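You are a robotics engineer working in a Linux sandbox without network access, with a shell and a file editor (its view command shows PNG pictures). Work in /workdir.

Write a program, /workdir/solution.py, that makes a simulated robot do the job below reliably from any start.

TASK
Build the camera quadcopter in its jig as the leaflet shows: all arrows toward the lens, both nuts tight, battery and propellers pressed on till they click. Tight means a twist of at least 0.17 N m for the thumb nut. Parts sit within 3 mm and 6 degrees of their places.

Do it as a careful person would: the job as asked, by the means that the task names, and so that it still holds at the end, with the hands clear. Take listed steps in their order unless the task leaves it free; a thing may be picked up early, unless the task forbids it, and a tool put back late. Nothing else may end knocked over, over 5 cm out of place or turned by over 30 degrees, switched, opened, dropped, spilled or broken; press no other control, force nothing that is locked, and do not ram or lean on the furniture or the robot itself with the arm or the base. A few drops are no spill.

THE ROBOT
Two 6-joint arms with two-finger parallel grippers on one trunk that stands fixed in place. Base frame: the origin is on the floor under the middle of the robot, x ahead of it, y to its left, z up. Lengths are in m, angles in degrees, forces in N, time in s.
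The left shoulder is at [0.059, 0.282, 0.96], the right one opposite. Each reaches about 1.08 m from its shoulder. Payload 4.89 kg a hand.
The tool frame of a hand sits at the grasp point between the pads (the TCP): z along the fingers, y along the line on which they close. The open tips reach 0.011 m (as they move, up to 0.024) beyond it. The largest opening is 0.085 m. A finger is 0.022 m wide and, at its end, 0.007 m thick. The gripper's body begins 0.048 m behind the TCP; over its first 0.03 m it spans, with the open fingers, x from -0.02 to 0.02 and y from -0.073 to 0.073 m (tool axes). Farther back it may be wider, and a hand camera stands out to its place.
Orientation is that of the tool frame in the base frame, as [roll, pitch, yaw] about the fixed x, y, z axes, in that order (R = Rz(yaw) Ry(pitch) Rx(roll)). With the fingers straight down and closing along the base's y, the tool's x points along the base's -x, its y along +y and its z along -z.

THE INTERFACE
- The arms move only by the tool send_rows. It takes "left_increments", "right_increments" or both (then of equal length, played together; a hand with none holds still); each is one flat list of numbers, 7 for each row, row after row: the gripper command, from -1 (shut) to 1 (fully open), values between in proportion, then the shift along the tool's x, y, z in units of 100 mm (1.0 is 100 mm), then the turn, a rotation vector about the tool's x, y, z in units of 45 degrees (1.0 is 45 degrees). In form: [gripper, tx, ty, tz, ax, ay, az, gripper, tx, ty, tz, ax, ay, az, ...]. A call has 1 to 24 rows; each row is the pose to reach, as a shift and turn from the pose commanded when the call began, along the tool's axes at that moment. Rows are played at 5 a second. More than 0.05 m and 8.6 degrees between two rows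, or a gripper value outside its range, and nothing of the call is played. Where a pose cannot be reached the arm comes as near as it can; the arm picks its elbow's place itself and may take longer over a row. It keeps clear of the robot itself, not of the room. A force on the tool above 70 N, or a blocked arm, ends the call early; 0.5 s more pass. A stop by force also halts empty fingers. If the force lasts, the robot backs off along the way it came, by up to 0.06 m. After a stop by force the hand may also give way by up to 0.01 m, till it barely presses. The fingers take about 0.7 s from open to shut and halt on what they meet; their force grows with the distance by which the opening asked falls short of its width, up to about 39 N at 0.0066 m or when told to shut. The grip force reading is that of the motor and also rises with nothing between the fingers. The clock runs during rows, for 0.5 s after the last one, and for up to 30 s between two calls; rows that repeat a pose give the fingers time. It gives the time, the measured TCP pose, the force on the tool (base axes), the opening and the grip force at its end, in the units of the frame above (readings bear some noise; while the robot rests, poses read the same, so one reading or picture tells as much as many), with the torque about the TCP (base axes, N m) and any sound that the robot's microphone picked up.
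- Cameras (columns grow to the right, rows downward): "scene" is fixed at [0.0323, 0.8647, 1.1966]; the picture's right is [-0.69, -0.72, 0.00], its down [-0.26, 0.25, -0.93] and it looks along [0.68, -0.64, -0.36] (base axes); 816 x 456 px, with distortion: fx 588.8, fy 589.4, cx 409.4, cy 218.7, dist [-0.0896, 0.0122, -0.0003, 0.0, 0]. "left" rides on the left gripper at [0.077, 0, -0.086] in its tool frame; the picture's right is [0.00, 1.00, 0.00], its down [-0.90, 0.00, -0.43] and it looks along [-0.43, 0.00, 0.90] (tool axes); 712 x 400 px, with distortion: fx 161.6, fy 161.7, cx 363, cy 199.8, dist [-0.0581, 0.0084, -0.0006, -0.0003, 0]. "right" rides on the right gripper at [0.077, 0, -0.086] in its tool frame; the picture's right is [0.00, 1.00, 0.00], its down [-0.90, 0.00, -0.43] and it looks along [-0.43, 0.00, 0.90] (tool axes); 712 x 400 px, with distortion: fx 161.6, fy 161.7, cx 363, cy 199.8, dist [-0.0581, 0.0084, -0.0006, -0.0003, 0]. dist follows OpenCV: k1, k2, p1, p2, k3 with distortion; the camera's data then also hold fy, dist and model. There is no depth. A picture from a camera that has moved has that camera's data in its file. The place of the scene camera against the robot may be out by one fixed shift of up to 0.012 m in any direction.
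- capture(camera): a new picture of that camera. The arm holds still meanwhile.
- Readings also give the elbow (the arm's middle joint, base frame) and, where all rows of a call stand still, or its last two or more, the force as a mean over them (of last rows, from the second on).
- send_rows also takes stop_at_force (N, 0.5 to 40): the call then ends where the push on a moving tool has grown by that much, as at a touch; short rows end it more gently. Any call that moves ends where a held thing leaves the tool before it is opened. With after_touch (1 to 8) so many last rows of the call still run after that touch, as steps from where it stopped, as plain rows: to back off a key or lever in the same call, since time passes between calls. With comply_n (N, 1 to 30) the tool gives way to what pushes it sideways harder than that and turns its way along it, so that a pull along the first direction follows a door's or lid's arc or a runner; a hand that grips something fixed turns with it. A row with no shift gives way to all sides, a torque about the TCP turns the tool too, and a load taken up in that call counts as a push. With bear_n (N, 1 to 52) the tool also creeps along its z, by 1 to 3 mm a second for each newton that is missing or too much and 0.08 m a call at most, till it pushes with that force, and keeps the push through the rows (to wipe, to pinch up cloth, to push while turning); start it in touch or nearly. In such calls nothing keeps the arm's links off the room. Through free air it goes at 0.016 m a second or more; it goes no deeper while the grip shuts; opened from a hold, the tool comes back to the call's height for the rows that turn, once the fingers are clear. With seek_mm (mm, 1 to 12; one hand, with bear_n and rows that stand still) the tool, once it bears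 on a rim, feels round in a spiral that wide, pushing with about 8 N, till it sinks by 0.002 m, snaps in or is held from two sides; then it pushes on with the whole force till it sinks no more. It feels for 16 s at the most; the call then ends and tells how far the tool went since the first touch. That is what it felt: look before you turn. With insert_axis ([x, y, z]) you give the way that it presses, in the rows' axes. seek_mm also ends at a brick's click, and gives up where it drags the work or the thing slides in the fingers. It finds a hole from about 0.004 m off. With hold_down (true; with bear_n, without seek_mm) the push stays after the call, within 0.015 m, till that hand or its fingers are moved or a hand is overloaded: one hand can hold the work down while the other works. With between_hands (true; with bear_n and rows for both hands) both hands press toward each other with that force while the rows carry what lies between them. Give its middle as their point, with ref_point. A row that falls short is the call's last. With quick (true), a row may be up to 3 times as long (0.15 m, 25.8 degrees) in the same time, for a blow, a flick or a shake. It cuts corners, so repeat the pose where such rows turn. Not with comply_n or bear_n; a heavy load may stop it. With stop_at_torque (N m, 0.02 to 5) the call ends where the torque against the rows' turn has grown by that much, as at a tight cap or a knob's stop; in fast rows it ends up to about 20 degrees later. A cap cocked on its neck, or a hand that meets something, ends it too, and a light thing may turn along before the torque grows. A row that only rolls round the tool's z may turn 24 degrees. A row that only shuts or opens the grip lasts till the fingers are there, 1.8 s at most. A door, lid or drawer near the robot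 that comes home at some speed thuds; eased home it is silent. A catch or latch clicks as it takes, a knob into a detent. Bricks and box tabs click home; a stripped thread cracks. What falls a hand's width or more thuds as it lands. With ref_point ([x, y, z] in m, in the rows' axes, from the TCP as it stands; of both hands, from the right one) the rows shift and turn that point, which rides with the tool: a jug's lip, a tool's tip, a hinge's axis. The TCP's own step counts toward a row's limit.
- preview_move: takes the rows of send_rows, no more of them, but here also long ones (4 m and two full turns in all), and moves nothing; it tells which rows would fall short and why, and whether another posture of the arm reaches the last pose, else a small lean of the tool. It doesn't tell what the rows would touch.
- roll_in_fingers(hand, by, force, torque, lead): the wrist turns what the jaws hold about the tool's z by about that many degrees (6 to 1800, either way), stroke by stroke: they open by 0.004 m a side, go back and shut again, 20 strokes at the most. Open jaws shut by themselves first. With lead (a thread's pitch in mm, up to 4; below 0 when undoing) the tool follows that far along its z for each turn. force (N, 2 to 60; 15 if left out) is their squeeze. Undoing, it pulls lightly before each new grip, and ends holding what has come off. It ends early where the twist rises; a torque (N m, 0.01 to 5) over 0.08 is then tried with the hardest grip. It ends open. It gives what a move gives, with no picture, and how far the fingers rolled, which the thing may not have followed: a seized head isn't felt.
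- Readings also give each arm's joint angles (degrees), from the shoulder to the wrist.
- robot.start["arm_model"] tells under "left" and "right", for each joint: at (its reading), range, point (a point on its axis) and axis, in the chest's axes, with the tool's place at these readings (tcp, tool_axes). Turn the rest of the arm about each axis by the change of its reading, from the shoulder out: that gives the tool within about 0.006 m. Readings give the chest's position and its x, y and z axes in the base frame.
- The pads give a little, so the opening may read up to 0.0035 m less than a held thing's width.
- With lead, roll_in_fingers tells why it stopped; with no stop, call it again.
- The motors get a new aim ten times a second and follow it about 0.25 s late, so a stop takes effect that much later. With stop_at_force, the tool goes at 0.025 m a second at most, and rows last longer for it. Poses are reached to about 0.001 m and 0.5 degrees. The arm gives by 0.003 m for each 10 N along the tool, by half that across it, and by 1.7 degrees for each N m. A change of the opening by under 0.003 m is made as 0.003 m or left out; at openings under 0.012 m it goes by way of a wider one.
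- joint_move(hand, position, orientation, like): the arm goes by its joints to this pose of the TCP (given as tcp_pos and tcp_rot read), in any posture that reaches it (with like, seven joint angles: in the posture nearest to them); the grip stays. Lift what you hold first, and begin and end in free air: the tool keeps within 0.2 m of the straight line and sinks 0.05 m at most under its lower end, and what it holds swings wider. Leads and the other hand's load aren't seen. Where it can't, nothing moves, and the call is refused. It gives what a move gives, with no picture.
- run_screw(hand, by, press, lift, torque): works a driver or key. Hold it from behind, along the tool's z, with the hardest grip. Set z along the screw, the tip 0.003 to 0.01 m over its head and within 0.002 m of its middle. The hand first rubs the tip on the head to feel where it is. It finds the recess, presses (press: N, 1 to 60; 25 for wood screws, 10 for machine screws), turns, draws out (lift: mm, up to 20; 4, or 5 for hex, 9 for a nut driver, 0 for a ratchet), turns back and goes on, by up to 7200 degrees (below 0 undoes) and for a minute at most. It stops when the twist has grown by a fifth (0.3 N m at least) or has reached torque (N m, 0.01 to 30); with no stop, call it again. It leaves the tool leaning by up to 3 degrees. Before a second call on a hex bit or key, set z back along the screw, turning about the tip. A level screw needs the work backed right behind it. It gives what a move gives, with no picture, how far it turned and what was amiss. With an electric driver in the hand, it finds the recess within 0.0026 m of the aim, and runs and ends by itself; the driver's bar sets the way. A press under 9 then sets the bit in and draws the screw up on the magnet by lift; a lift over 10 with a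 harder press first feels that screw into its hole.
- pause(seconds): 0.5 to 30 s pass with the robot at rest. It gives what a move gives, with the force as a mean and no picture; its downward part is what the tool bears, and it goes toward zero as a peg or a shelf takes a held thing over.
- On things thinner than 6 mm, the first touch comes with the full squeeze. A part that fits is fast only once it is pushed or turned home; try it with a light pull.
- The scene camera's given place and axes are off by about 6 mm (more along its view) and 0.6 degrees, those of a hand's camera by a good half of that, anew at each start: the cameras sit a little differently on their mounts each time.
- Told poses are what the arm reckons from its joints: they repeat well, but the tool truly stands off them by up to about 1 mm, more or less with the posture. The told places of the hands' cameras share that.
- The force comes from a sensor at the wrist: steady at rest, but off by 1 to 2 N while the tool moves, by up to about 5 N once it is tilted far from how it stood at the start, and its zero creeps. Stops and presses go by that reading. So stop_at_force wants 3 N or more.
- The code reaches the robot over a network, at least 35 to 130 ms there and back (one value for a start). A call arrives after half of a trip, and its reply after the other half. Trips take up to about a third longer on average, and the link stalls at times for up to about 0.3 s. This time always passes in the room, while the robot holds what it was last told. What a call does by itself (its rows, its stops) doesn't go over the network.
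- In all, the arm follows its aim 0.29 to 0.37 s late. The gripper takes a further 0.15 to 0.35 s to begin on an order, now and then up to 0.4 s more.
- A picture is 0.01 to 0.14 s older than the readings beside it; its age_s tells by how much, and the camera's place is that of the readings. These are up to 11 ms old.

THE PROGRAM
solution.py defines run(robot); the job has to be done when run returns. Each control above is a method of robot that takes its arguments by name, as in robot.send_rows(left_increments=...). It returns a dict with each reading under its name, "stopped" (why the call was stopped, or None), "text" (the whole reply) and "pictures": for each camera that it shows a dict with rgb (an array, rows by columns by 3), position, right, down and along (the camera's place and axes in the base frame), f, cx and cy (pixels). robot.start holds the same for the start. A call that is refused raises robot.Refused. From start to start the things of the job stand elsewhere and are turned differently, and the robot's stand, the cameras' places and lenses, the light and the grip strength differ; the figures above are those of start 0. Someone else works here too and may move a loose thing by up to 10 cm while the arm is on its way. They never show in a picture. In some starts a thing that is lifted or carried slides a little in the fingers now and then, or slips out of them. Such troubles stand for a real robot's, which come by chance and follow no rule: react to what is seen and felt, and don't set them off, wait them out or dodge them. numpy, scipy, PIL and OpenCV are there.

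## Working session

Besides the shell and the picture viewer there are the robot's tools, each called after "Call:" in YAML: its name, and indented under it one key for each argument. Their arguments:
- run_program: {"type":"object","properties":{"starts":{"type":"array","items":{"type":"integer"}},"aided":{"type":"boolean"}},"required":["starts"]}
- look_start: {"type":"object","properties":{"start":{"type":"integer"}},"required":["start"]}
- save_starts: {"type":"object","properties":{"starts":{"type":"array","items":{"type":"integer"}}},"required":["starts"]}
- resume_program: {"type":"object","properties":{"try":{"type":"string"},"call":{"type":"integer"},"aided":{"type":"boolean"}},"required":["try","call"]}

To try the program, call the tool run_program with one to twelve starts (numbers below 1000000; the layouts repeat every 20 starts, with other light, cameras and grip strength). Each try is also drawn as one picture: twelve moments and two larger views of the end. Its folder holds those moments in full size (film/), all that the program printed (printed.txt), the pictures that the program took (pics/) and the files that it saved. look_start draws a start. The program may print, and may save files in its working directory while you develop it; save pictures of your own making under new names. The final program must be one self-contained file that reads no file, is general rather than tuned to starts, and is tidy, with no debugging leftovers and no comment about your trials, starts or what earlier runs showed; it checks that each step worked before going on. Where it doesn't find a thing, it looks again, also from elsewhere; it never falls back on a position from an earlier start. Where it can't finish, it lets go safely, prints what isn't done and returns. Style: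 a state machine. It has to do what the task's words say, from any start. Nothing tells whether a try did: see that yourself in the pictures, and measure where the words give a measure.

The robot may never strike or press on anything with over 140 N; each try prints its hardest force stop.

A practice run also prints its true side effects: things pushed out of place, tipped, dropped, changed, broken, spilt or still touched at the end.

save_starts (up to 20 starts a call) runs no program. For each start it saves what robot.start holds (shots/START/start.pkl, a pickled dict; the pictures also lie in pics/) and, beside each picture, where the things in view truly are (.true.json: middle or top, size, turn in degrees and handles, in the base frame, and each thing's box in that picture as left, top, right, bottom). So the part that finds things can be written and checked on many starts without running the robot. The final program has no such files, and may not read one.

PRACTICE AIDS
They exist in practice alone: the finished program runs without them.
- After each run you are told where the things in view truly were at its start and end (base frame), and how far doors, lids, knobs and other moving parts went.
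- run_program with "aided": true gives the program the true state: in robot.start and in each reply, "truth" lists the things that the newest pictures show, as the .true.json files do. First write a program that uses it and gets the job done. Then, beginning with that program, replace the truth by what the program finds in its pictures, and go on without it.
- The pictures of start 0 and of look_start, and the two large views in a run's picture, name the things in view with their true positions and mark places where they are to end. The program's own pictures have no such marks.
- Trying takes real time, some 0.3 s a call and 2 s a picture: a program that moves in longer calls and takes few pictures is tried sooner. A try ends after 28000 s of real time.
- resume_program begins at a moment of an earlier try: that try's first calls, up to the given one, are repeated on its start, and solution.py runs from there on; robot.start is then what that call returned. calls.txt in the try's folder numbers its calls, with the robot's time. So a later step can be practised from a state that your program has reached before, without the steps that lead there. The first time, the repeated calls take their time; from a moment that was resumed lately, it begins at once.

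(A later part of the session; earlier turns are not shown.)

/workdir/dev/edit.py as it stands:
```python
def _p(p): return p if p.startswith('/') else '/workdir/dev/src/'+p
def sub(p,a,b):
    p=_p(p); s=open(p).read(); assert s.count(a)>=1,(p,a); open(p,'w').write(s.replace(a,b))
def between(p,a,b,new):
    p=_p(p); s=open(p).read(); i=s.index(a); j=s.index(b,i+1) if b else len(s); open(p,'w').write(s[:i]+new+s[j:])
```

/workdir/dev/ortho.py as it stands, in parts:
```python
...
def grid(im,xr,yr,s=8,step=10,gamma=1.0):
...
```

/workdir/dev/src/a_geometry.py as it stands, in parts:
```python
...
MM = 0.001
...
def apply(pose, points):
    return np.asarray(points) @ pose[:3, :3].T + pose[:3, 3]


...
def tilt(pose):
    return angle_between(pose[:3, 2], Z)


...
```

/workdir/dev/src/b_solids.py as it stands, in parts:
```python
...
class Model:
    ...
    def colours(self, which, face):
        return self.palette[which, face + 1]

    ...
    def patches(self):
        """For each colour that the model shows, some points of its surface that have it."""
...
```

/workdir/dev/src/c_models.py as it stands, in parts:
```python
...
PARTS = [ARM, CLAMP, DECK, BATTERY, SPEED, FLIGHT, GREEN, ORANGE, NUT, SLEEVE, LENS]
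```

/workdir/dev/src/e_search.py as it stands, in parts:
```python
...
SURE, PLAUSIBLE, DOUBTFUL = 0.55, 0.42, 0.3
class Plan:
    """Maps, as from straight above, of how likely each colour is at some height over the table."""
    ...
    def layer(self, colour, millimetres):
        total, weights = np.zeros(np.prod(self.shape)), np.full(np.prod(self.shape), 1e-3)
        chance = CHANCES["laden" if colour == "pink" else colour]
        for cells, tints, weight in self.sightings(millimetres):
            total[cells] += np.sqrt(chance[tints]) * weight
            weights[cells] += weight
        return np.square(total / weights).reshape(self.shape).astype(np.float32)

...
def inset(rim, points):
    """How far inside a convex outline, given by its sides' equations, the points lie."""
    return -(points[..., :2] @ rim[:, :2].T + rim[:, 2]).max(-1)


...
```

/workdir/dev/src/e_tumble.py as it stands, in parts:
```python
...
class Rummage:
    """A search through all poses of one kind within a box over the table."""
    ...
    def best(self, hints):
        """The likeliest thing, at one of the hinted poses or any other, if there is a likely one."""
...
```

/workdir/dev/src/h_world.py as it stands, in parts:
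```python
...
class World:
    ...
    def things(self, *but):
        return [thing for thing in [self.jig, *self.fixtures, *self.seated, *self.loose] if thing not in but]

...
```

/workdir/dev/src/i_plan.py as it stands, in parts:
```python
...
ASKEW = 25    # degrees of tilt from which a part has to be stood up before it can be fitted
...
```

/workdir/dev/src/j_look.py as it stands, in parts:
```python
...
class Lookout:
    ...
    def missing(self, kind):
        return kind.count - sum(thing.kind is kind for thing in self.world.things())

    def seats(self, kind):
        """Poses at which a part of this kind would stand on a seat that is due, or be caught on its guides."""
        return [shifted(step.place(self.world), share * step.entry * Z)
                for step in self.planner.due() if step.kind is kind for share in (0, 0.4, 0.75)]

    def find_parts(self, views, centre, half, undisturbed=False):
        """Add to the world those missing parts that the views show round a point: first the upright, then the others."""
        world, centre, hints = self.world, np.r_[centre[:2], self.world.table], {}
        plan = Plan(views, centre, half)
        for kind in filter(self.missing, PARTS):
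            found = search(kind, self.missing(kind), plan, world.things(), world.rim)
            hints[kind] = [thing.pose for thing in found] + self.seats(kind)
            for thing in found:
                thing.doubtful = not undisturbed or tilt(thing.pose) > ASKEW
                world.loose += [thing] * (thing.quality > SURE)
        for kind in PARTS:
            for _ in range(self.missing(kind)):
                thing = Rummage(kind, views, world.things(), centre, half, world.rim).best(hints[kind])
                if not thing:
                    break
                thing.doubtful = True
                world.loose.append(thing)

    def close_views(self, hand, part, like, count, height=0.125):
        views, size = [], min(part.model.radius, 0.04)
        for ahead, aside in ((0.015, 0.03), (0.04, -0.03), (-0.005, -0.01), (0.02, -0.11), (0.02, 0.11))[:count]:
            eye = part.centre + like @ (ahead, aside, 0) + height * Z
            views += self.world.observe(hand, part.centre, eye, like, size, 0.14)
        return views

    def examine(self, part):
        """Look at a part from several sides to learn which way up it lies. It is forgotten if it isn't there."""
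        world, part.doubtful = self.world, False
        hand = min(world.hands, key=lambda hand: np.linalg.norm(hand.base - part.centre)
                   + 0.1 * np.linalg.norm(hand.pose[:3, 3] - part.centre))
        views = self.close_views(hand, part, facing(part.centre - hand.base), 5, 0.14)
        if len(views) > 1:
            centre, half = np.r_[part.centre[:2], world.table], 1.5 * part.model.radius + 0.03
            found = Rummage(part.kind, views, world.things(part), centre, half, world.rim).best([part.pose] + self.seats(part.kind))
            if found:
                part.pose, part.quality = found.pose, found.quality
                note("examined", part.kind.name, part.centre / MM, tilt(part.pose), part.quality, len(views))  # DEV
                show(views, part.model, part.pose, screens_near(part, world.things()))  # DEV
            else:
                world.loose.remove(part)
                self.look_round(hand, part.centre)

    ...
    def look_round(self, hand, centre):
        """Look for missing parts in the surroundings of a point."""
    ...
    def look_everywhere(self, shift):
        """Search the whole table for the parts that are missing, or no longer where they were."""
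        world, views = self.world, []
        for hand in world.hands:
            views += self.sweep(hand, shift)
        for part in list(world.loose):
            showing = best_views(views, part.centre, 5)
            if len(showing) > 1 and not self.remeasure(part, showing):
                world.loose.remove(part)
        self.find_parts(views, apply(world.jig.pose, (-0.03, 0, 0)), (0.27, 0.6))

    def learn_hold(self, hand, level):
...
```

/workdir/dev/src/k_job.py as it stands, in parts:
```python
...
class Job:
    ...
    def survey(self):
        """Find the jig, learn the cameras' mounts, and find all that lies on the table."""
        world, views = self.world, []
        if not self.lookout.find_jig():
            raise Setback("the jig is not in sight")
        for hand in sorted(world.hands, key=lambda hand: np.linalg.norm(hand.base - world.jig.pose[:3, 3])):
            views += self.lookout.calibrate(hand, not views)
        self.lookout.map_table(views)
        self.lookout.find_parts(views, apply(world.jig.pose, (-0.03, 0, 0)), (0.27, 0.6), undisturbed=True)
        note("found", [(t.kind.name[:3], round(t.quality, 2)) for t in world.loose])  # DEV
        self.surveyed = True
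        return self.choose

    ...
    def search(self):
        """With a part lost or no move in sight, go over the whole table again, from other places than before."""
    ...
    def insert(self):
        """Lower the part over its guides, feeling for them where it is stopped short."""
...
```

```bash
cd /workdir && cat dev/src/g_motion.py dev/src/h_world.py dev/src/e_search.py
```

```text
from c_hand_shape import *  # DEV
from d_edges import *  # DEV


# ---------------------------------------------------------------- moving a hand

class Setback(Exception):
    """A step did not work out; the job goes on from a new look."""


class Hand:
    """One arm with its gripper and camera."""

    def __init__(self, robot, side):
        self.robot, self.side = robot, side
        chain, chest = robot.start["arm_model"][side], np.array(robot.start["chest position"])
        points, axes = np.array(chain["point"]) + chest, np.array(chain["axis"])
        self.base, self.outward = points[0], np.sign(points[0][1])
        in_plane = points - np.outer(points @ axes[1], axes[1])
        self.span = np.linalg.norm(np.diff(in_plane[2:5], axis=0), axis=1).sum()
        self.offset = (points[6] - points[0]) @ axes[1]
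        self.knuckle = abs((points[6] - points[5]) @ axes[5])
        self.length = abs((chain["tcp"] + chest - points[5]) @ axes[6])
        self.links = Model([prism(oblong(-170, 70, -55, 55), -55, 55, "hand", edges=""),
                            prism(oblong(-155, -45, 0, -1.5 * self.offset / MM), -55, 55, "hand", edges="")])
        self.mount, self.bias = np.eye(4), np.zeros(3)
        self.load, self.hold, self.sight, self.held_width = None, None, None, None
        self.clicks = 0
        self.read(robot.start)
        self.opening = min(self.width, FULL_OPENING)

    def read(self, reply):
        angles = reply[self.side + "_tcp_rot"]
        self.pose = frame(Rotation.from_euler("xyz", angles, degrees=True).as_matrix(),
                          reply[self.side + "_tcp_pos"] + self.bias)
        self.width = reply[self.side + "_width"]
        self.force = np.array(reply[self.side + "_contact_force"])  # DEV
        self.reply = reply  # DEV
        return self.listen(reply)

    def listen(self, reply):
        self.clicks += any(word in str(reply.get("heard")) for word in ("snap", "click"))
        return reply

    def gripping(self):
        return abs(self.width - self.held_width) < 2.5 * MM

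    def wrist(self, position, pointing):
        """The wrist's centre, the two axes that lead to it, and how much of the arm's span is left over."""
        centre = position - self.length * pointing
        x, y, _ = (centre - self.base).T
        bearing = np.arctan2(y, x) - np.arcsin(np.clip(self.offset / np.hypot(x, y), -1, 1))
        lateral = np.array([-np.sin(bearing), np.cos(bearing), 0 * bearing]).T
        link = unit(cross(pointing, lateral))
        stretch = centre - self.knuckle * link - self.base - self.offset * lateral
        return centre, link, lateral, self.span - np.linalg.norm(stretch, axis=-1)

    def posture(self, pose):
        """For a pose or a stack of them: the reach left over (below zero if there is none), and the last joint's angle."""
        centre, link, _, slack = self.wrist(pose[..., :3, 3], pose[..., :3, 2])
        roll = np.degrees(np.arctan2((link * pose[..., :3, 1]).sum(-1), -(link * pose[..., :3, 0]).sum(-1)))
        return np.where((centre[..., 0] > 0.3) & (abs(roll) < 168), slack, -1.0), roll

    def bodies(self, tool, opening):
        """The gripper, its camera and the wrist's links as (model, pose) pairs."""
        centre, link, lateral, _ = self.wrist(tool[:3, 3], tool[:3, 2])
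        return [(hand_shape(int(round(min(opening, FULL_OPENING) / MM))), tool), (WRIST, tool),
                (self.links, frame(np.array([link, lateral, cross(link, lateral)]).T, centre))]

    def roll(self, pose):
        return self.posture(pose)[1]

    def reaches(self, pose, spare=5 * MM):
        return self.posture(pose)[0] > spare

    def posed(self, position, pointing, roll):
        link = self.wrist(position, pointing)[1]
        return frame(np.array([-link, cross(link, pointing), pointing]).T @ turn(Z, roll), position)

    def glide(self, start, goal, pace):
        """Poses from start to goal, a row apart, that never wind the last joint through its stop."""
        rolls = self.roll(start), self.roll(goal)
        distance = np.linalg.norm(goal[:3, 3] - start[:3, 3])
        count = int(np.ceil(max(distance / (48 * MM), abs(rolls[1] - rolls[0]) / 8.3, 1e-6) / pace))
        while True:
            poses = [self.posed(start[:3, 3] + share * (goal[:3, 3] - start[:3, 3]),
                                unit(start[:3, 2] + share * (goal[:3, 2] - start[:3, 2])),
                                rolls[0] + share * (rolls[1] - rolls[0]))
                     for share in np.arange(1, count + 1) / count]
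            turns = [np.linalg.norm(difference(b, a)[3:]) for a, b in zip([start] + poses, poses)]
            if np.degrees(max(turns)) < 8.3 * pace:
                return poses
            count += 1

    def send(self, steps, **options):
        """Send steps from the pose last commanded, with the opening last asked for. Gives the reason for a stop."""
        grip = np.clip(2 * self.opening / FULL_OPENING - 1, -1, 1)
        rows = [np.r_[grip, step[:3, 3] / 0.1, np.degrees(rotvec(step[:3, :3])) / 45] for step in steps]
        return self.read(self.robot.send_rows(**{self.side + "_increments": np.concatenate(rows).tolist()}, **options))["stopped"]

    def play(self, poses, **options):
        """Go through the poses, a row for each. Gives the reason if the hand was stopped or held back."""
        stopped = None
        while poses and not stopped:
            steps = [inverse(self.pose) @ pose for pose in poses[:24]]
            turns = np.cumsum([np.linalg.norm(difference(b, a)[3:]) for a, b in zip([np.eye(4)] + steps, steps)])
            steps = steps[:max(1, int((np.degrees(turns) < 175).sum()))]
            goal, poses = poses[len(steps) - 1], poses[len(steps):]
            stopped = self.send(steps, **options) or ("bear_n" not in options and self.catch_up(goal))
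            if self.load and not self.gripping():
                raise Setback(f"the {self.load.kind.name} slipped out of the fingers")
        return stopped

    def catch_up(self, goal):
        """Give a hand that lags behind its goal time. If it is held back, stop pushing, and say so."""
        if np.linalg.norm(goal[:3, 3] - self.pose[:3, 3]) > 1.5 * MM:
            self.send([np.eye(4)])
        lag = apply(inverse(self.pose), goal[:3, 3])
        if np.linalg.norm(lag) < 2.5 * MM:
            return None
        self.send([frame(origin=-lag * share) for share in np.linspace(0, 1, 2 + int(np.linalg.norm(lag) / 0.04))[1:]])
        return "held back"

    def move(self, *goals, pace=1.0, settle=1):
        """Go through free air by way of the goals."""
        poses, start = [], self.pose
        for goal in goals:
            poses += self.glide(start, goal, pace) if np.abs(goal - start).max() > 1e-6 else []
            start = goal
        stopped = self.play(poses + [start] * settle, quick=pace > 1)
        if stopped and "left the tool" in stopped and len(goals) == 1:
            stopped = self.play(self.glide(self.pose, start, 1) + [start] * settle)
        if stopped and np.linalg.norm(self.pose[:3, 3] - start[:3, 3]) > 4 * MM:
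            raise Setback(f"the {self.side} hand did not get where it was sent ({stopped})")

    def short_of(self, goal, way):
        return (goal[:3, 3] - self.pose[:3, 3]) @ way

    def feel(self, goal, way, step, force):
        """Go to the goal along a direction, in steps of this length, till the push grows by the force. True if it did."""
        distance = self.short_of(goal, way)
        count = max(1, int(np.ceil(abs(distance) / step)))
        poses = [shifted(goal, -way * left) for left in np.linspace(distance, 0, count + 1)[1:]]
        return bool(self.play(poses, stop_at_force=force))

    def seek(self, millimetres):
        """Bear down lightly and feel round for the guide that the held part has just missed."""
        self.play([self.pose] * 3, bear_n=8, seek_mm=millimetres, insert_axis=(-self.pose[2, :3]).tolist())

    def set_opening(self, opening):
        self.opening = opening
        self.play([self.pose] * 2)

    def back_off(self, distance):
        """Draw the fingers back along their length, as far as the arm's reach allows."""
        goals = [shifted(self.pose, -share * distance * self.pose[:3, 2]) for share in (1, 0.75, 0.5, 0.25)]
        self.move(next((goal for goal in goals if self.reaches(goal, 0)), goals[-1]))

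    def look(self):
        picture = self.listen(self.robot.capture(camera=self.side))["pictures"][self.side]
        view = View(picture, self.pose, self.mount)
        view.screens = self.bodies(self.pose, self.width)[:1]
        view.number = len(RECORD)  # DEV
        RECORD.append(dict(picture, side=self.side, tool=self.pose, width=self.width, tag=list(TAG), mount=self.mount))  # DEV
        return view
from f_jig import *  # DEV
from g_motion import *  # DEV


# ---------------------------------------------------------------- what stands on the table, and getting about

class World:
    """The table with the jig, the parts and whatever else must not be hit."""

    BERTH = 14 * MM

    def __init__(self, hands):
        self.hands = hands
        self.jig, self.rim = None, None
        self.fixtures, self.seated, self.loose = [], [], []

    @property
    def table(self):
        return self.jig.pose[2, 3]

    def things(self, *but):
        return [thing for thing in [self.jig, *self.fixtures, *self.seated, *self.loose] if thing not in but]

    def cloud(self, things, near=None, within=np.inf):
        """Surface points of the things, optionally only those near a point as seen from above."""
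        points = np.vstack([np.zeros((0, 3))] + [thing.skin for thing in things if near is None
                                                 or np.linalg.norm((thing.centre - near)[:2]) < within + thing.model.radius])
        return points if near is None else points[np.linalg.norm((points - near)[:, :2], axis=1) < within]

    def room(self, bodies, cloud, enough):
        """How far the (model, pose) bodies stay from the cloud, counted up to enough."""
        least = enough
        for model, pose in bodies:
            corners = apply(pose, model.vertices)
            low, high = corners.min(0), corners.max(0)
            points = cloud[cloud[:, 2] > low[2] - enough]
            points = points[((points > low - enough) & (points < high + enough)).all(1)]
            least = min(least, model.nearest(apply(inverse(pose), points), enough))
        return least

    def height(self, bodies):
        """How far the bodies stay above the table."""
        return min(apply(pose, model.vertices)[:, 2].min() for model, pose in bodies) - self.table

    def clearance(self, hand, tool, cloud, enough):
        """How far a hand at this pose, and what it holds, stay from the cloud and the table."""
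        bodies = hand.bodies(tool, max(hand.opening, hand.width))
        bodies += [(hand.load.model, tool @ hand.hold)] if hand.load else []
        return min(self.room(bodies, cloud, enough), self.height(bodies))

    def headroom(self, part, pose):
        """How far a part has to rise from a pose to be clear of all that stands within its outline."""
        skin = apply(pose, part.model.skin)
        cloud = self.cloud(self.things(part), apply(pose, part.model.centre), part.model.radius + 5 * MM)
        within = cloud[cKDTree(skin[:, :2]).query(cloud[:, :2])[0] < 3 * MM]
        return max(0.0, within[:, 2].max(initial=0) - skin[:, 2].min())

    def on_jig(self, thing):
        return np.abs(apply(inverse(self.jig.pose), thing.centre)[:2]).max() < 0.1

    def rest_pose(self, hand):
        return hand.posed(hand.base + (0.36, 0.2 * hand.outward, 0.06), -Z, 0)

    def park(self, hand):
        if np.linalg.norm(hand.pose[:3, 3] - self.rest_pose(hand)[:3, 3]) > 0.02:
            self.go(hand, self.rest_pose(hand))

    def travel(self, hand, goal, settle=1):
        """Bring a hand to the goal, with the other one out of its way."""
        for other in self.hands:
            if other is not hand:
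                self.park(other)
        self.go(hand, goal, settle)

    def go(self, hand, goal, settle=1):
        """Bring a hand to the goal: straight if there is room, else up, across and down."""
        cloud, start = self.cloud(self.things(hand.load)), hand.pose
        ends = [(pose[:3, 3], self.clearance(hand, pose, cloud, self.BERTH)) for pose in (start, goal)]

        def passable(a, b, upright):
            for pose in hand.glide(a, b, 0.3):
                needs = [room - MM + 0.3 * np.linalg.norm((pose[:3, 3] - at) * [1, 1, not upright]) for at, room in ends]
                need = min(3 * MM if upright else self.BERTH, *needs)
                if not hand.reaches(pose, 0) or self.clearance(hand, pose, cloud, self.BERTH) < need:
                    return False
            return True

        def routes():
            yield [goal]
            for back, height in itertools.product((0, 0.05, 0.12, 0.2), (0.065, 0.09, 0.125, 0.17, 0.3)):
                first, last = (self.raised(hand, pose, height) for pose in (start, goal))
                aside = [self.raised(hand, shifted(pose, -back * X), height) for pose in (first, last)] if back else []
                yield [first, *aside, last, goal]

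        for route in routes():
            legs = list(itertools.pairwise([start] + route))
            if all(passable(a, b, len(legs) > 1 and i in (0, len(legs) - 1)) for i, (a, b) in enumerate(legs)):
                low = min(start[2, 3], goal[2, 3]) < self.table + 0.1
                return hand.move(*route, pace=1.0 if hand.load or low else 2.0, settle=settle)
        raise Setback(f"there is no clear way for the {hand.side} hand")

    def raised(self, hand, pose, height):
        """The pose lifted to this height over the table, and drawn in as far as the arm's reach demands."""
        pose = shifted(pose, Z * max(0, self.table + height - pose[2, 3]))
        roll, inward = hand.roll(pose), unit((hand.base - pose[:3, 3]) * [1, 1, 0])
        for step in np.arange(0, 0.15, 0.004):
            drawn = hand.posed(pose[:3, 3] + step * inward, pose[:3, 2], roll)
            if hand.reaches(drawn):
                return drawn
        return pose

    def viewpoint(self, hand, target, eye, like, size=0.0, give=0.3):
        """A pose with the camera near eye and the target in clear view, turned as much like `like` as may be."""
        cloud = self.cloud(self.things(hand.load), near=eye, within=0.4 + give)
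        outward = unit((eye - hand.base) * [1, 1, 0])
        options = itertools.product(range(-180, 180, 30), (0, 8, 16, 26, 38), np.arange(0, give + 0.001, 0.02),
                                    (0, 0.015, 0.03, 0.05, 0.08))
        for yaw, lean, back, rise in sorted(options, key=lambda option: np.abs(option) @ (1, 2.5, 1500, 400)):
            rotation, spot = turn(np.cross(outward, Z), lean) @ turn(Z, yaw) @ like, eye - back * outward + rise * Z
            x, y, z = (target - spot) @ rotation @ CAMERA[:3, :3]
            extent = np.degrees(size / np.linalg.norm(target - spot))
            if not (-50 + extent < np.degrees(np.arctan2(y, z)) < 4 - extent and abs(x) < z) or rotation[2, 2] > -0.65:
                continue
            tool = frame(rotation, spot - rotation @ CAMERA[:3, 3])
            if hand.reaches(tool, 8 * MM) and self.clearance(hand, tool, cloud, 0.013) > 0.012:
                return tool
        return None

    def observe(self, hand, target, eye, like, size=0.0, give=0.3):
        """A list with the view of the target from near eye; empty if the hand can't get there."""
        tool = self.viewpoint(hand, target, eye, like, size, give)
        if tool is None:
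            return []
        self.travel(hand, tool, settle=2)
        return [hand.look().balance(self.jig.pose)]
from c_models import *  # DEV
from d_edges import *  # DEV


# ---------------------------------------------------------------- finding things on the table

SURE, PLAUSIBLE, DOUBTFUL = 0.55, 0.42, 0.3


class Plan:
    """Maps, as from straight above, of how likely each colour is at some height over the table."""

    def __init__(self, views, centre, half, step=2.5 * MM):
        self.views, self.step, self.level = views, step, centre[2]
        self.grid = plan_grid(centre, half, step)
        self.shape = self.grid.shape[:2]
        self.sightings = functools.lru_cache(maxsize=None)(self.sightings)
        self.layer = functools.lru_cache(maxsize=None)(self.layer)

    def sightings(self, millimetres):
        """For each view: the cells it sees at this height, their tints, and how well it sees them."""
        result = []
        for view in self.views:
            drop = view.eye[2] - self.level - millimetres * MM
            aside = (self.grid[..., 0] - view.eye[0]) ** 2 + (self.grid[..., 1] - view.eye[1]) ** 2
            cells = np.flatnonzero(aside < (1.7 * drop) ** 2)
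            pixels = view.project(self.grid.reshape(-1, 3)[cells] + millimetres * MM * Z)
            seen = view.open(pixels)
            cells = cells[seen]
            result.append((cells, view.tint_at(pixels[seen]), (1 + aside.ravel()[cells] / drop ** 2) ** -4 / drop))
        return result

    def layer(self, colour, millimetres):
        total, weights = np.zeros(np.prod(self.shape)), np.full(np.prod(self.shape), 1e-3)
        chance = CHANCES["laden" if colour == "pink" else colour]
        for cells, tints, weight in self.sightings(millimetres):
            total[cells] += np.sqrt(chance[tints]) * weight
            weights[cells] += weight
        return np.square(total / weights).reshape(self.shape).astype(np.float32)

    def tabletop(self):
        """The outline of the largest patch that has the table's colour."""
        patches = ndimage.label(ndimage.binary_opening(self.layer("table", 0) > 0.6, iterations=2))[0]
        return ConvexHull(self.grid[patches == 1 + np.bincount(patches.ravel())[1:].argmax()][:, :2]).equations

    def peaks(self, kind, lift, count):
        """The poses at which a kind, upright and lift millimetres over the table, matches best."""
        pose, layers = stencil(kind.model, self.step)
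        size, turns = len(layers[0][2]), int(np.radians(kind.period) * kind.model.radius / (2 * self.step))
        best, best_yaw = np.zeros(self.shape, np.float32), np.zeros(self.shape)
        for yaw in np.linspace(0, kind.period, max(1, turns), endpoint=False):
            spin = cv2.getRotationMatrix2D((size // 2, size // 2), -yaw, 1)
            match = sum(cv2.filter2D(self.layer(colour, 6 * round((height + lift) / 6)), -1,
                                     cv2.warpAffine(mask, spin, (size, size)), borderType=cv2.BORDER_CONSTANT)
                        for colour, height, mask in layers)
            better = match > best
            best[better], best_yaw[better] = match[better], yaw
        tops = np.argwhere((best == ndimage.maximum_filter(best, 5)) & (best > 0.12))
        tops = sorted(map(tuple, tops), key=lambda cell: -best[cell])[:count]
        return [frame(turn(Z, best_yaw[cell]), self.grid[cell] + lift * MM * Z) @ pose for cell in tops]


def plan_grid(centre, half, step):
    """A grid of level points: rows run along y, columns along x."""
    xs, ys = (np.arange(-np.ceil(h / step), np.ceil(h / step) + 1) * step for h in np.ones(2) * half)
    return np.stack([*np.meshgrid(xs, ys), np.zeros((len(ys), len(xs)))], -1) + centre


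def lying(model, rotation):
    """The pose of a model turned so, centred over the origin and standing on z = 0."""
    corners = model.vertices @ rotation.T
    return frame(rotation, np.r_[-(rotation @ model.centre)[:2], -corners[:, 2].min()])


@functools.lru_cache(maxsize=None)
def stencil(model, step):
    """The model's look from above: for each colour its height and a mask that favours it and shuns its rim."""
    pose = lying(model, np.eye(3))
    grid = plan_grid(np.zeros(3), model.radius + 8 * MM, step)
    fine = cv2.resize(grid, None, fx=3, fy=3)
    eye = 5 * Z
    depth, which, face = model.cast(apply(inverse(pose), eye), unit(fine - eye).reshape(-1, 3) @ pose[:3, :3])
    colours = model.colours(which, face).reshape(fine.shape[:2])
    layers = []
    for colour in set(colours.ravel()) - {""}:
        patch = colours == colour
        away = ndimage.distance_transform_edt(~patch) * step / 3
        rim = (away > 1.5 * MM) & (away < 6 * MM)
        mask = cv2.resize((patch / patch.sum() - 0.7 * rim / rim.sum()).astype(np.float32), grid.shape[:2], interpolation=cv2.INTER_AREA)
        layers.append((colour, (eye[2] - np.median(depth[patch.ravel()])) / MM, 9 * mask, np.sqrt(patch.sum())))
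    layers = [layer for layer in layers if layer[3] > 0.2 * max(other[3] for other in layers)]
    total = sum(layer[3] for layer in layers)
    return pose, [(colour, height, mask * np.float32(share / total)) for colour, height, mask, share in layers]


def best_views(views, point, count):
    """The views that show a point best."""
    shown = [view for view in views if view.open(view.project(point)) and view.inside(view.project(point), 15)]
    return sorted(shown, key=lambda view: np.linalg.norm((view.eye - point) * [1.3, 1.3, 1]))[:count]


def quality(outlines):
    """How well a fitted model agrees with the pictures, in its edges and in its colours."""
    alike = sum(o.trust @ o.likeness(o.pixels - 1.5 * o.normal, o.pixels + 1.5 * o.normal) for o in outlines)
    return float(np.sqrt(support(outlines, 0.9) * alike / (sum(o.trust.sum() for o in outlines) + 5)))


def inset(rim, points):
    """How far inside a convex outline, given by its sides' equations, the points lie."""
    return -(points[..., :2] @ rim[:, :2].T + rim[:, 2]).max(-1)


def neighbours(thing, others):
    return [other for other in others if other is not thing
            and np.linalg.norm(other.centre - thing.centre) < other.model.radius + thing.model.radius + 0.03]


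def screens_near(thing, others):
    """Those of the others that may stand between a camera and the thing, as (model, pose) pairs."""
    return [(other.model, other.pose) for other in neighbours(thing, others)]


def overlap(thing, others):
    """The share of a thing that lies inside any of the others."""
    core = apply(thing.pose, thing.model.core)
    gaps = [other.gap(core) for other in neighbours(thing, others)]
    return float(np.mean(np.min(gaps, axis=0) < 0)) if gaps else 0.0


def refine(thing, views, others, table, reaches=(9, 7, 5, 3, 2), stride=2):
    """Fit a thing to the views; one that stands level on the table is held to that."""
    model, screens = thing.model, screens_near(thing, others)
    pose, outlines = fit(model, thing.pose, views, reaches, (10 * MM, 15), screens, stride)
    pose = min((pose @ end for end in thing.kind.ends), key=tilt)
    level = frame(align(pose[:3, 2], Z) @ pose[:3, :3])
    level = shifted(level, apply(pose, model.centre) - apply(level, model.centre))
    level[2, 3] = table
    thing.pose, thing.quality = pose, quality(outlines)
    if np.abs(apply(pose, model.vertices) - apply(level, model.vertices)).max() < 4 * MM:
        pose, outlines = fit(model, level, views, reaches[-2:], ((0.01, 0.01, 1e-5), (0.01, 0.01, 15)), screens, stride)
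        propped = any(other.gap(thing.skin).min() < 1.5 * MM for other in neighbours(thing, others))
        if quality(outlines) > (0.88 if propped else 0.7) * thing.quality:
            thing.pose, thing.quality = pose, quality(outlines)
    return thing


def seeds(kind, plan, known, rim):
    """Poses at which a kind might stand, the likeliest first: on the table, then higher up."""
    for lift in (0, 7, 14):
        poses = plan.peaks(kind, lift, 60)
        centres = np.reshape([apply(pose, kind.model.centre) for pose in poses], (-1, 3))
        free = np.min([other.gap(centres) for other in known], axis=0) > (kind not in TRAYS) * 2.5 * MM
        yield from list(itertools.compress(poses, free & (inset(rim, centres) > 3 * MM)))[:kind.count + (3 if lift else 8)]


def search(kind, wanted, plan, known, rim):
    """The best matches for a kind in the plan, wanted at the most, that take no known thing's place."""
    found = []
    for seed in seeds(kind, plan, known, rim):
        centre = apply(seed, kind.model.centre)
        if any(thing.quality > SURE and np.linalg.norm((thing.centre - centre)[:2]) < 12 * MM for thing in found):
            continue
        views = best_views(plan.views, centre, 5)
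        tried = [refine(Thing(kind.model, seed @ lookalike, kind), views, known, plan.level)
                 for lookalike in kind.lookalikes if views]
        ranked = found + [thing for thing in tried if thing.quality > DOUBTFUL and overlap(thing, known) < 0.15]
        found = []
        for thing in sorted(ranked, key=lambda thing: -thing.quality):
            if overlap(thing, found) < 0.1 and all(np.linalg.norm(other.centre - thing.centre) > 11 * MM for other in found):
                found.append(thing)
        if sum(thing.quality > SURE for thing in found) >= wanted:
            break
    return found[:wanted]
```

```bash
cd /workdir && cat dev/src/c_models.py && sed -n 1,110p dev/src/d_edges.py
```

```text
from c_hand_shape import *  # DEV


# ---------------------------------------------------------------- the kit (mm; +x toward the lens, +z up)

CORNERS = [(1, 1), (-1, 1), (-1, -1), (1, -1)]
STUD, MOTOR = 44, 110


def pin(x, y, radius, low, high):
    return prism(circle(x, y, radius)[::6], low, high, "metal", edges="")


def jig_model():
    solids = [prism(oblong(-100, 100, -100, 100, 12.4), 0, 6, "grey", step=6),
              prism(oblong(-60, 84, -32.5, 32.5), 6, 14, "grey", edges=""),
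              prism(oblong(-56, 80, -28.3, 28.3, 5), 14, 18, "dark", edges="t", step=3),
              *arrow(58.2, 65.6, 74, 2.55, 7.1, 18)]
    for side in (-1, 1):
        solids += [prism(oblong(x0, x1, 28.5 * side, 32.5 * side), 14, 21, "grey", edges="")
                   for x0, x1 in ((51, 79), (-60, -48))]
        solids += [prism(oblong(12 + 68.3 * side, 12 + 72.3 * side, -21, 21), 14, 21, "grey", edges=""),
                   pin(STUD * side, 0, 3, 18, 72)]
    for i, j in CORNERS:
        solids.append(prism(circle(77.78 * i, 77.78 * j, 14), 6, 18, "white", step=2))
        solids += [pin(r * i * 0.7071, r * j * 0.7071, 2.3, 18, 27.5) for r in (20, 36)]
    return Model(solids)


def arm_model():
    return Model([prism(oblong(13.3, 100, -7.9, 7.9, 1.5), 0, 10.3, "dark", bevel=0.4),
                  prism(circle(MOTOR, 0, 15.5), 0, 10.3, "dark", bevel=0.4),
                  prism(circle(MOTOR, 0, 14.7), 10.3, 27.5, "dark", edges="tw"),
                  prism(oblong(52.4, 59.6, -8.45, 8.45), 9.7, 11.1, "white", edges="t", step=1),
                  mark(circle(20, 0, 2.55), 10.3, "hole"), mark(circle(36, 0, 2.55), 10.3, "hole"),
                  pin(MOTOR, 0, 13, 27.5, 29), pin(MOTOR, 0, 5, 29, 31), pin(MOTOR, 0, 2.5, 31, 44)])


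def clamp_model():
    walls = [oblong(53, 79.1, 10.7, 13.3), oblong(53, 79.1, -13.3, -10.7),
             oblong(53, 55.6, -13.3, 13.3), oblong(76.5, 79.1, -13.3, 13.3)]
    return Model([prism(oblong(-56, 80, -28.1, 28.1, 6.5), 0, 3, "grey", "metal", edges="t", step=2),
                  *[mark(circle(STUD * side, 0, 3.15), 3, "hole") for side in (-1, 1)],
                  *[prism(wall, 3, 11.2, "blue", bevel=0.5) for wall in walls],
                  *[pin(15.25 * i, 15.25 * j, 1.65, 3, 24) for i, j in CORNERS]])


def board_model(colour):
    return Model([prism(oblong(-20.1, 20.1, -20.1, 20.1, 3.5), 0, 9.3, colour, bevel=0.3),
                  *[mark(circle(15.25 * i, 15.25 * j, 1.85), 9.3, "hole") for i, j in CORNERS],
                  *arrow(-3.9, 3.7, 12.7, 2.8, 7.7, 9.3)])


def camera_model():
    lens = frame(turn(Y, 90), (0, 0, 13.7 * MM))
    return Model([prism(oblong(-9.75, 9.75, -9.8, 9.8, 1.2), 0, 22, "dark", bevel=1, step=1),
                  mark([(-2.9, -7), (2.7, -5.6), (2.7, 4.4), (0.5, 6.7), (-2.9, 6.7)], 22, "white"),
                  prism(circle(0, 0, 5), 9.75, 13.8, "dark", place=lens, edges="w"),
                  prism(circle(0, 0, 6.5), 13.8, 20.1, "dark", place=lens, bevel=0.5, step=1)])


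def sleeve_model():
    return Model([prism(circle(0, 0, 6.35), 0, 26.3, "yellow", bevel=0.3, step=1),
                  mark(circle(0, 0, 3.15), 26.3, "hole"), mark(circle(0, 0, 3.15), 0, "hole", facing=-1)])


def nut_model():
    return Model([prism(circle(0, 0, 12), 4, 14, "red", bevel=0.3, step=1), prism(circle(0, 0, 7), 0, 4, "red", edges="bw", step=1),
                  mark(circle(0, 0, 3.1), 14, "hole"), mark(circle(0, 0, 3.1), 0, "hole", facing=-1)])


def deck_model():
    solids = [prism(oblong(-56, 73.6, -18.2, 18.2, 6), 0, 3.2, "dark", step=2, bevel=0.3),
              *arrow(59.1, 64.4, 71.1, 2.1, 6, 3.2)]
    for side in (-1, 1):
        solids += [mark(circle(STUD * side, 0, 3.2), 3.2, "hole"),
                   prism(oblong(-17.6, 17.6, 15.2 * side, 18.3 * side), 3.2, 11.2, "blue", bevel=0.7),
                   prism(oblong(29.5 * side, 32.6 * side, -10.8, 10.8), 3.2, 7, "blue", bevel=0.7)]
    return Model(solids)


def battery_model():
    lettering = [mark(oblong(-22, 22, 12, 18), 14.6, "dark", edges=False, place=frame(turn(Z, yaw) @ turn(X, 90))) for yaw in (0, 180)]
    return Model([prism(oblong(-24.5, 24.5, -14.6, 14.6), 0, 22.7, "yellow", bevel=1), *lettering,
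                  *[prism(oblong(24.5 * side, 28.2 * side, -14.6, 14.6), 0, 22.7, "dark", bevel=1) for side in (-1, 1)]])


def propeller_model(colour, hand):
    # Along a blade: the radius, then how far aside and how high its leading and its trailing edge lie.
    stations = [(6.5, 3.3, 6.7, -2.6, 3.3), (12, 4.9, 7.1, -3.9, 3.2), (18, 7.2, 7.6, -5.8, 2.8), (25, 8.2, 7.6, -6.9, 2.5),
                (33, 7.6, 7.2, -6.5, 3), (41, 6.2, 6.4, -5.4, 3.7), (47, 4.4, 5.9, -4.1, 4.3), (51.3, 1, 5, -1, 5)]
    solids = [prism(circle(0, 0, 7), 0, 13, colour, step=1),
              mark(circle(0, 0, 2.55), 13, "hole"), mark(circle(0, 0, 2.55), 0, "hole", facing=-1)]
    for side in (-1, 1):
        chords = np.array([[(r * side, y1 * side * hand, z1), (r * side, y2 * side * hand, z2)]
                           for r, y1, z1, y2, z2 in stations])
        for inner, outer in itertools.pairwise(chords):
            piece = lump([point + lift * Z for point in (*inner, *outer) for lift in (-0.3, 0.3)], colour)
            piece.rims = np.array([np.r_[(a + (b - a) * share) * MM, unit(b - a), np.zeros(6)]
                                   for a, b in zip(inner, outer) for share in (1 / 6, 1 / 2, 5 / 6)])
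            solids.append(piece)
    return Model(solids)


def tray_model(length, width, height, pins=(), rails=()):
    return Model([prism(oblong(-length, length, -width, width), 0, height, "pink", step=5, bevel=0.5),
                  *[pin(x, y, 2.5, height, 15) for x, y in pins],
                  *[prism(oblong(-70, 70, y - 5, y + 5), height, 13, "pink", edges="") for y in rails]])


JIG = jig_model()
LEAFLET = Model([lump([(x, y, z) for y in (-216, 216) for x, z in ((5, 0), (-85, 270), (-195, 0))], "white")])
UNSEEN = Model([lump([(x, y, z) for y in (-300, 300) for x, z in ((-140, 0), (-210, 270), (-400, 0))], "white")])


class Kind:
    """One sort of thing: how many there are, and which turns leave it, or only its outline, as it was."""

    def __init__(self, name, model, count=1, period=360, square=False, reversible=False):
        self.name, self.model, self.count, self.period = name, model, count, period
        self.spins = range(0, 360, period or 20)
        self.lookalikes = [frame(turn(Z, yaw)) for yaw in range(0, 360, 90 if square else 360)]
        self.ends = [np.eye(4)] + [frame(turn(X, 180), 2 * model.centre)] * reversible
        self.twins = [end @ frame(turn(Z, yaw)) for end in self.ends for yaw in self.spins]


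class Thing:
    """A model at a pose."""

    def __init__(self, model, pose, kind=None):
        self.model, self.pose, self.kind = model, pose, kind
        self.quality, self.doubtful, self.placed = 1.0, False, (None, None)

    @property
    def centre(self):
        return apply(self.pose, self.model.centre)

    @property
    def skin(self):
        if self.placed[0] is not self.pose:
            self.placed = self.pose, apply(self.pose, self.model.skin)
        return self.placed[1]

    def gap(self, points):
        return self.model.gap(apply(inverse(self.pose), points))


TRAYS = [Kind("propeller board", tray_model(114, 33.7, 8, pins=[(x, 0) for x in (-84, -28, 28, 84)]), period=180),
         Kind("plate rest", tray_model(74, 74, 4, rails=(-35, 35)), period=180),
         Kind("hardware board", tray_model(44.7, 44.7, 8, pins=[(28 * i, 28 * j) for i, j in CORNERS]), period=90)]
ARM = Kind("motor arm", arm_model(), 4)
CLAMP = Kind("clamp plate", clamp_model())
DECK = Kind("top deck", deck_model())
BATTERY = Kind("battery", battery_model(), period=180)
SPEED = Kind("speed controller", board_model("red"), square=True)
FLIGHT = Kind("flight controller", board_model("purple"), square=True)
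GREEN = Kind("green propeller", propeller_model("green", 1), 2, 180)
ORANGE = Kind("orange propeller", propeller_model("orange", -1), 2, 180)
NUT = Kind("thumb nut", nut_model(), 2, 0)
SLEEVE = Kind("spacer sleeve", sleeve_model(), 2, 0, reversible=True)
LENS = Kind("flight camera", camera_model(), square=True)
PARTS = [ARM, CLAMP, DECK, BATTERY, SPEED, FLIGHT, GREEN, ORANGE, NUT, SLEEVE, LENS]
from c_hand_shape import *  # DEV


# ---------------------------------------------------------------- pictures, and edges in them

# Neighbouring edge points err together: all those of a fit count as this many measurements.
INDEPENDENT = 20

# For each colour, the mix of red, green and blue that falls on leaving a patch of it.
FADES = {"dark": (-1, -1, -1), "hole": (-1, -1, -1), "white": (1, 1, 1), "green": (-1.5, 2, -0.7),
         "orange": (1.5, -0.9, -1), "red": (1.2, -1.5, -0.4), "purple": (0.3, -1.5, 1.2), "blue": (-1.6, 0, 1.2),
         "yellow": (0.9, 0.5, -1.9), "pink": (1.2, -1.6, 0.6), "grey": (-1, 0, 1.2)}

# Each colour against the table top's, in logarithms: lightness and its spread; red less green, yellow less blue,
# and their spread along and across the line from the table's colour.
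TINTS = {"table": (-0.1, 0.25, 0, 0, 0.045, 0.045), "grey": (-0.05, 0.25, -0.11, -0.22, 0.05, 0.04),
         "dark": (-1.2, 0.35, -0.07, -0.15, 0.11, 0.09), "white": (0.4, 0.15, -0.09, -0.15, 0.05, 0.05),
         "pink": (-0.1, 0.3, 0.2, -0.1, 0.05, 0.05), "blue": (-0.7, 0.4, -0.45, -0.8, 0.2, 0.1),
         "purple": (-0.8, 0.4, 0.25, -0.7, 0.22, 0.11), "red": (-1.0, 0.4, 1.05, 0.53, 0.33, 0.14),
         "orange": (-0.5, 0.4, 0.5, 0.8, 0.25, 0.1), "yellow": (-0.4, 0.4, 0.12, 0.75, 0.25, 0.08),
         "green": (-0.6, 0.45, -0.7, 0.09, 0.22, 0.11)}
TINT_AXES = np.array([(1 / 3, 1 / 3, 1 / 3), (1, -1, 0), (0.5, 0.5, -1)])
TINT_LOW, TINT_STEP, TINT_SHAPE = np.array([-1.6, -1.0, -1.2]), np.array([0.1, 0.025, 0.025]), (24, 100, 100)


def tint_table():
    """For each colour, its chance at each cell of the space of tints."""
    light, red, yellow = (np.indices(TINT_SHAPE).reshape(3, -1).T * TINT_STEP + TINT_LOW).T
    likelihoods = []
    for level, spread, a, b, along, across in TINTS.values():
        cos, sin = unit([a + 1e-9, b])
        distance = (((light - level) / spread) ** 2 + (((red - a) * cos + (yellow - b) * sin) / along) ** 2
                    + (((yellow - b) * cos - (red - a) * sin) / across) ** 2)
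        likelihoods.append((1 + distance / 8) ** -6)
    chances = dict(zip(TINTS, (likelihoods / (np.sum(likelihoods, axis=0) + 0.003)).astype(np.float32)))
    grey, dark, white = chances["grey"], chances["dark"], chances["white"]
    return dict(chances, grey=grey + 0.8 * white, dark=dark + 0.25 * grey, white=white + 0.3 * grey,
                laden=chances["pink"] + 0.7 * (dark + chances["blue"]),
                hole=1 / (1 + np.exp(4 * (light + 0.8))).astype(np.float32),
                metal=1 - chances["table"] - chances["pink"] - chances["green"])


CHANCES = tint_table()


class View:
    """One picture of a hand's camera, with the camera's pose and lens."""

    def __init__(self, picture, tool, mount):
        self.rgb = picture["rgb"]  # DEV
        self.smooth = cv2.GaussianBlur(np.asarray(picture["rgb"], np.float32), (0, 0), 0.6)
        self.tool = tool
        self.focal = np.array([picture["f"], picture.get("fy", picture["f"])])
        self.middle = np.array([picture["cx"], picture["cy"]])
        self.lens = np.asarray(picture.get("dist", np.zeros(5)), float)
        self.size = np.array(self.smooth.shape[1::-1])
        self.screens, self.tints = [], None
        self.remount(mount)

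    def remount(self, mount):
        self.mount, self.pose = mount, self.tool @ CAMERA @ mount
        self.eye = self.pose[:3, 3]

    def aboard(self):
        """The same view, in the frame of the tool that took it."""
        view = copy.copy(self)
        view.tool, view.screens = np.eye(4), [(model, inverse(self.tool) @ pose) for model, pose in self.screens[:1]]
        view.remount(self.mount)
        return view

    def project(self, points):
        """Pixels of points in the base frame; far outside the picture for those behind the camera."""
        local = (points - self.eye) @ self.pose[:3, :3]
        depth = np.maximum(local[..., 2], 1e-4)
        x, y = np.clip(local[..., 0] / depth, -4, 4), np.clip(local[..., 1] / depth, -4, 4)
        k1, k2, p1, p2, k3 = self.lens
        r2 = x * x + y * y
        swell = 1 + r2 * (k1 + r2 * (k2 + r2 * k3))
        return np.stack([x * swell + 2 * p1 * x * y + p2 * (r2 + 2 * x * x),
                         y * swell + 2 * p2 * x * y + p1 * (r2 + 2 * y * y)], -1) * self.focal + self.middle

    def rays(self, pixels):
        matrix = np.array([[self.focal[0], 0, self.middle[0]], [0, self.focal[1], self.middle[1]], [0, 0, 1]])
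        flat = cv2.undistortPointsIter(np.asarray(pixels, float).reshape(-1, 1, 2), matrix, self.lens,
                                       None, None, (cv2.TERM_CRITERIA_COUNT, 20, 0))[:, 0]
        return unit(np.c_[flat, np.ones(len(flat))]) @ self.pose[:3, :3].T

    def balance(self, jig):
        """Tell each pixel's tint from the colour of the table round the jig."""
        spots = np.array([(x, y, 0) for x in np.arange(-0.15, 0.22, 0.015) for y in np.arange(-0.55, 0.55, 0.015)])
        spots = apply(jig, spots[np.abs(spots).max(1) > 0.11])
        spots = spots[self.open(self.project(spots))]
        nearest = spots[np.argsort(np.linalg.norm(spots - self.eye, axis=1))[:700]]
        tints = cv2.transform(cv2.log(self.smooth + 6), TINT_AXES)
        samples = sample(tints, self.project(nearest)[None])[0] if len(nearest) > 50 else tints[20:200:9, ::9].reshape(-1, 3)
        alike = np.linalg.norm(samples[:, None, 1:] - samples[::5, 1:], axis=2) < 0.035
        tints -= np.median(samples[alike[:, (alike.sum(0) * np.exp(6 * samples[::5, 2].clip(max=0.2))).argmax()]], axis=0)
        cells = np.clip(np.rint((tints - TINT_LOW) / TINT_STEP), 0, np.array(TINT_SHAPE) - 1).astype(np.int32)
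        self.tints = (cells[..., 0] * TINT_SHAPE[1] + cells[..., 1]) * TINT_SHAPE[2] + cells[..., 2]
        return self

    def tint_at(self, pixels):
        column, row = np.moveaxis(np.clip(np.rint(pixels), 0, self.size - 1).astype(int), -1, 0)
        return self.tints[row, column]

    def open(self, pixels):
        """Which pixels lie in the part of the picture that the fingers never cover."""
        return self.inside(pixels) & (pixels[..., 1] < self.middle[1] + 0.07 * self.focal[1])

    def inside(self, pixels, margin=0):
```

```bash
cd /workdir/dev && cat edit.py | head -20 && python - <<'E'
import sys; sys.path.insert(0,'/workdir/dev')
from edit import *
between('j_look.py','    def find_parts(self','    def close_views(','''    def nearest_hand(self, point):
        return min(self.world.hands, key=lambda hand: np.linalg.norm(hand.base - point) + 0.1 * np.linalg.norm(hand.pose[:3, 3] - point))

    def scan_table(self, views, undisturbed=False):
        """Find the missing parts in views of the whole table; for those that don't stand upright, follow up their colours."""
        world = self.world
        plan = Plan(views, apply(world.jig.pose, (-0.03, 0, 0)), (0.27, 0.6))
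        for kind in filter(self.missing, PARTS):
            for thing in search(kind, self.missing(kind), plan, world.things(), world.rim):
                thing.doubtful = not undisturbed or tilt(thing.pose) > ASKEW
                world.loose += [thing] * (thing.quality > PLAUSIBLE)
        for kind in filter(self.missing, PARTS):
            for spot in [*plan.clues(kind, [world.jig, *world.seated, *world.loose], world.rim), world.jig.pose[:3, 3]]:
                if self.missing(kind):
                    self.look_round(self.nearest_hand(spot), spot)

    def find_parts(self, views, centre, half):
        """Add to the world those missing parts that the views show round a point: first the upright, then the others."""
        world, plan, hints = self.world, Plan(views, centre, half), {}
        for kind in filter(self.missing, PARTS):
            found = search(kind, self.missing(kind), plan, world.things(), world.rim)
            hints[kind] = [thing.pose for thing in found] + self.seats(kind)
            for thing in found:
                thing.doubtful = True
                world.loose += [thing] * (thing.quality > SURE)
        for kind in PARTS:
            for _ in range(self.missing(kind)):
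                thing = Rummage(kind, views, world.things(), centre, half, world.rim).best(hints[kind])
                if not thing:
                    break
                thing.doubtful = True
                world.loose.append(thing)

''')
sub('j_look.py','''        hand = min(world.hands, key=lambda hand: np.linalg.norm(hand.base - part.centre)
                   + 0.1 * np.linalg.norm(hand.pose[:3, 3] - part.centre))
''','''        hand = self.nearest_hand(part.centre)
''')
sub('j_look.py','''        self.find_parts(views, apply(world.jig.pose, (-0.03, 0, 0)), (0.27, 0.6))
''','''        self.scan_table(views)
''')
sub('k_job.py','''self.lookout.find_parts(views, apply(world.jig.pose, (-0.03, 0, 0)), (0.27, 0.6), undisturbed=True)''','''self.lookout.scan_table(views, undisturbed=True)''')
sub('e_search.py','''    def peaks(self, kind, lift, count):''','''    def clues(self, kind, known, rim):
        """A few spots, apart from the known things and from one another, that show most of a kind's colours."""
        seen = sum(len(points) * np.max([self.layer(colour, height) for height in (0, 6, 12, 18)], axis=0)
                   for colour, points in kind.model.patches.items() if colour not in ("hole", "metal"))
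        taken = cKDTree(np.vstack([thing.skin for thing in known])[:, :2]).query(self.grid[..., :2], distance_upper_bound=7 * MM)[0] < 1
        seen = ndimage.gaussian_filter(seen * ~taken * (inset(rim, self.grid) > 5 * MM), kind.model.radius / 3 / self.step)
        spots = []
        for _ in range(4):
            spots.append(self.grid.reshape(-1, 3)[seen.argmax()])
            seen[np.linalg.norm(self.grid - spots[-1], axis=2) < 0.1] = 0
        return spots

    def peaks(self, kind, lift, count):''')
E
grep -n "def between" -A8 edit.py; sed -n '/def scan_table/,/def close_views/p' src/j_look.py | head -60
```

```text
def _p(p): return p if p.startswith('/') else '/workdir/dev/src/'+p
def sub(p,a,b):
    p=_p(p); s=open(p).read(); assert s.count(a)>=1,(p,a); open(p,'w').write(s.replace(a,b))
def between(p,a,b,new):
    p=_p(p); s=open(p).read(); i=s.index(a); j=s.index(b,i+1) if b else len(s); open(p,'w').write(s[:i]+new+s[j:])
4:def between(p,a,b,new):
5-    p=_p(p); s=open(p).read(); i=s.index(a); j=s.index(b,i+1) if b else len(s); open(p,'w').write(s[:i]+new+s[j:])
    def scan_table(self, views, undisturbed=False):
        """Find the missing parts in views of the whole table; for those that don't stand upright, follow up their colours."""
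        world = self.world
        plan = Plan(views, apply(world.jig.pose, (-0.03, 0, 0)), (0.27, 0.6))
        for kind in filter(self.missing, PARTS):
            for thing in search(kind, self.missing(kind), plan, world.things(), world.rim):
                thing.doubtful = not undisturbed or tilt(thing.pose) > ASKEW
                world.loose += [thing] * (thing.quality > PLAUSIBLE)
        for kind in filter(self.missing, PARTS):
            for spot in [*plan.clues(kind, [world.jig, *world.seated, *world.loose], world.rim), world.jig.pose[:3, 3]]:
                if self.missing(kind):
                    self.look_round(self.nearest_hand(spot), spot)

    def find_parts(self, views, centre, half):
        """Add to the world those missing parts that the views show round a point: first the upright, then the others."""
        world, plan, hints = self.world, Plan(views, centre, half), {}
        for kind in filter(self.missing, PARTS):
            found = search(kind, self.missing(kind), plan, world.things(), world.rim)
            hints[kind] = [thing.pose for thing in found] + self.seats(kind)
            for thing in found:
                thing.doubtful = True
                world.loose += [thing] * (thing.quality > SURE)
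        for kind in PARTS:
            for _ in range(self.missing(kind)):
                thing = Rummage(kind, views, world.things(), centre, half, world.rim).best(hints[kind])
                if not thing:
                    break
                thing.doubtful = True
                world.loose.append(thing)

    def close_views(self, hand, part, like, count, height=0.125):
```

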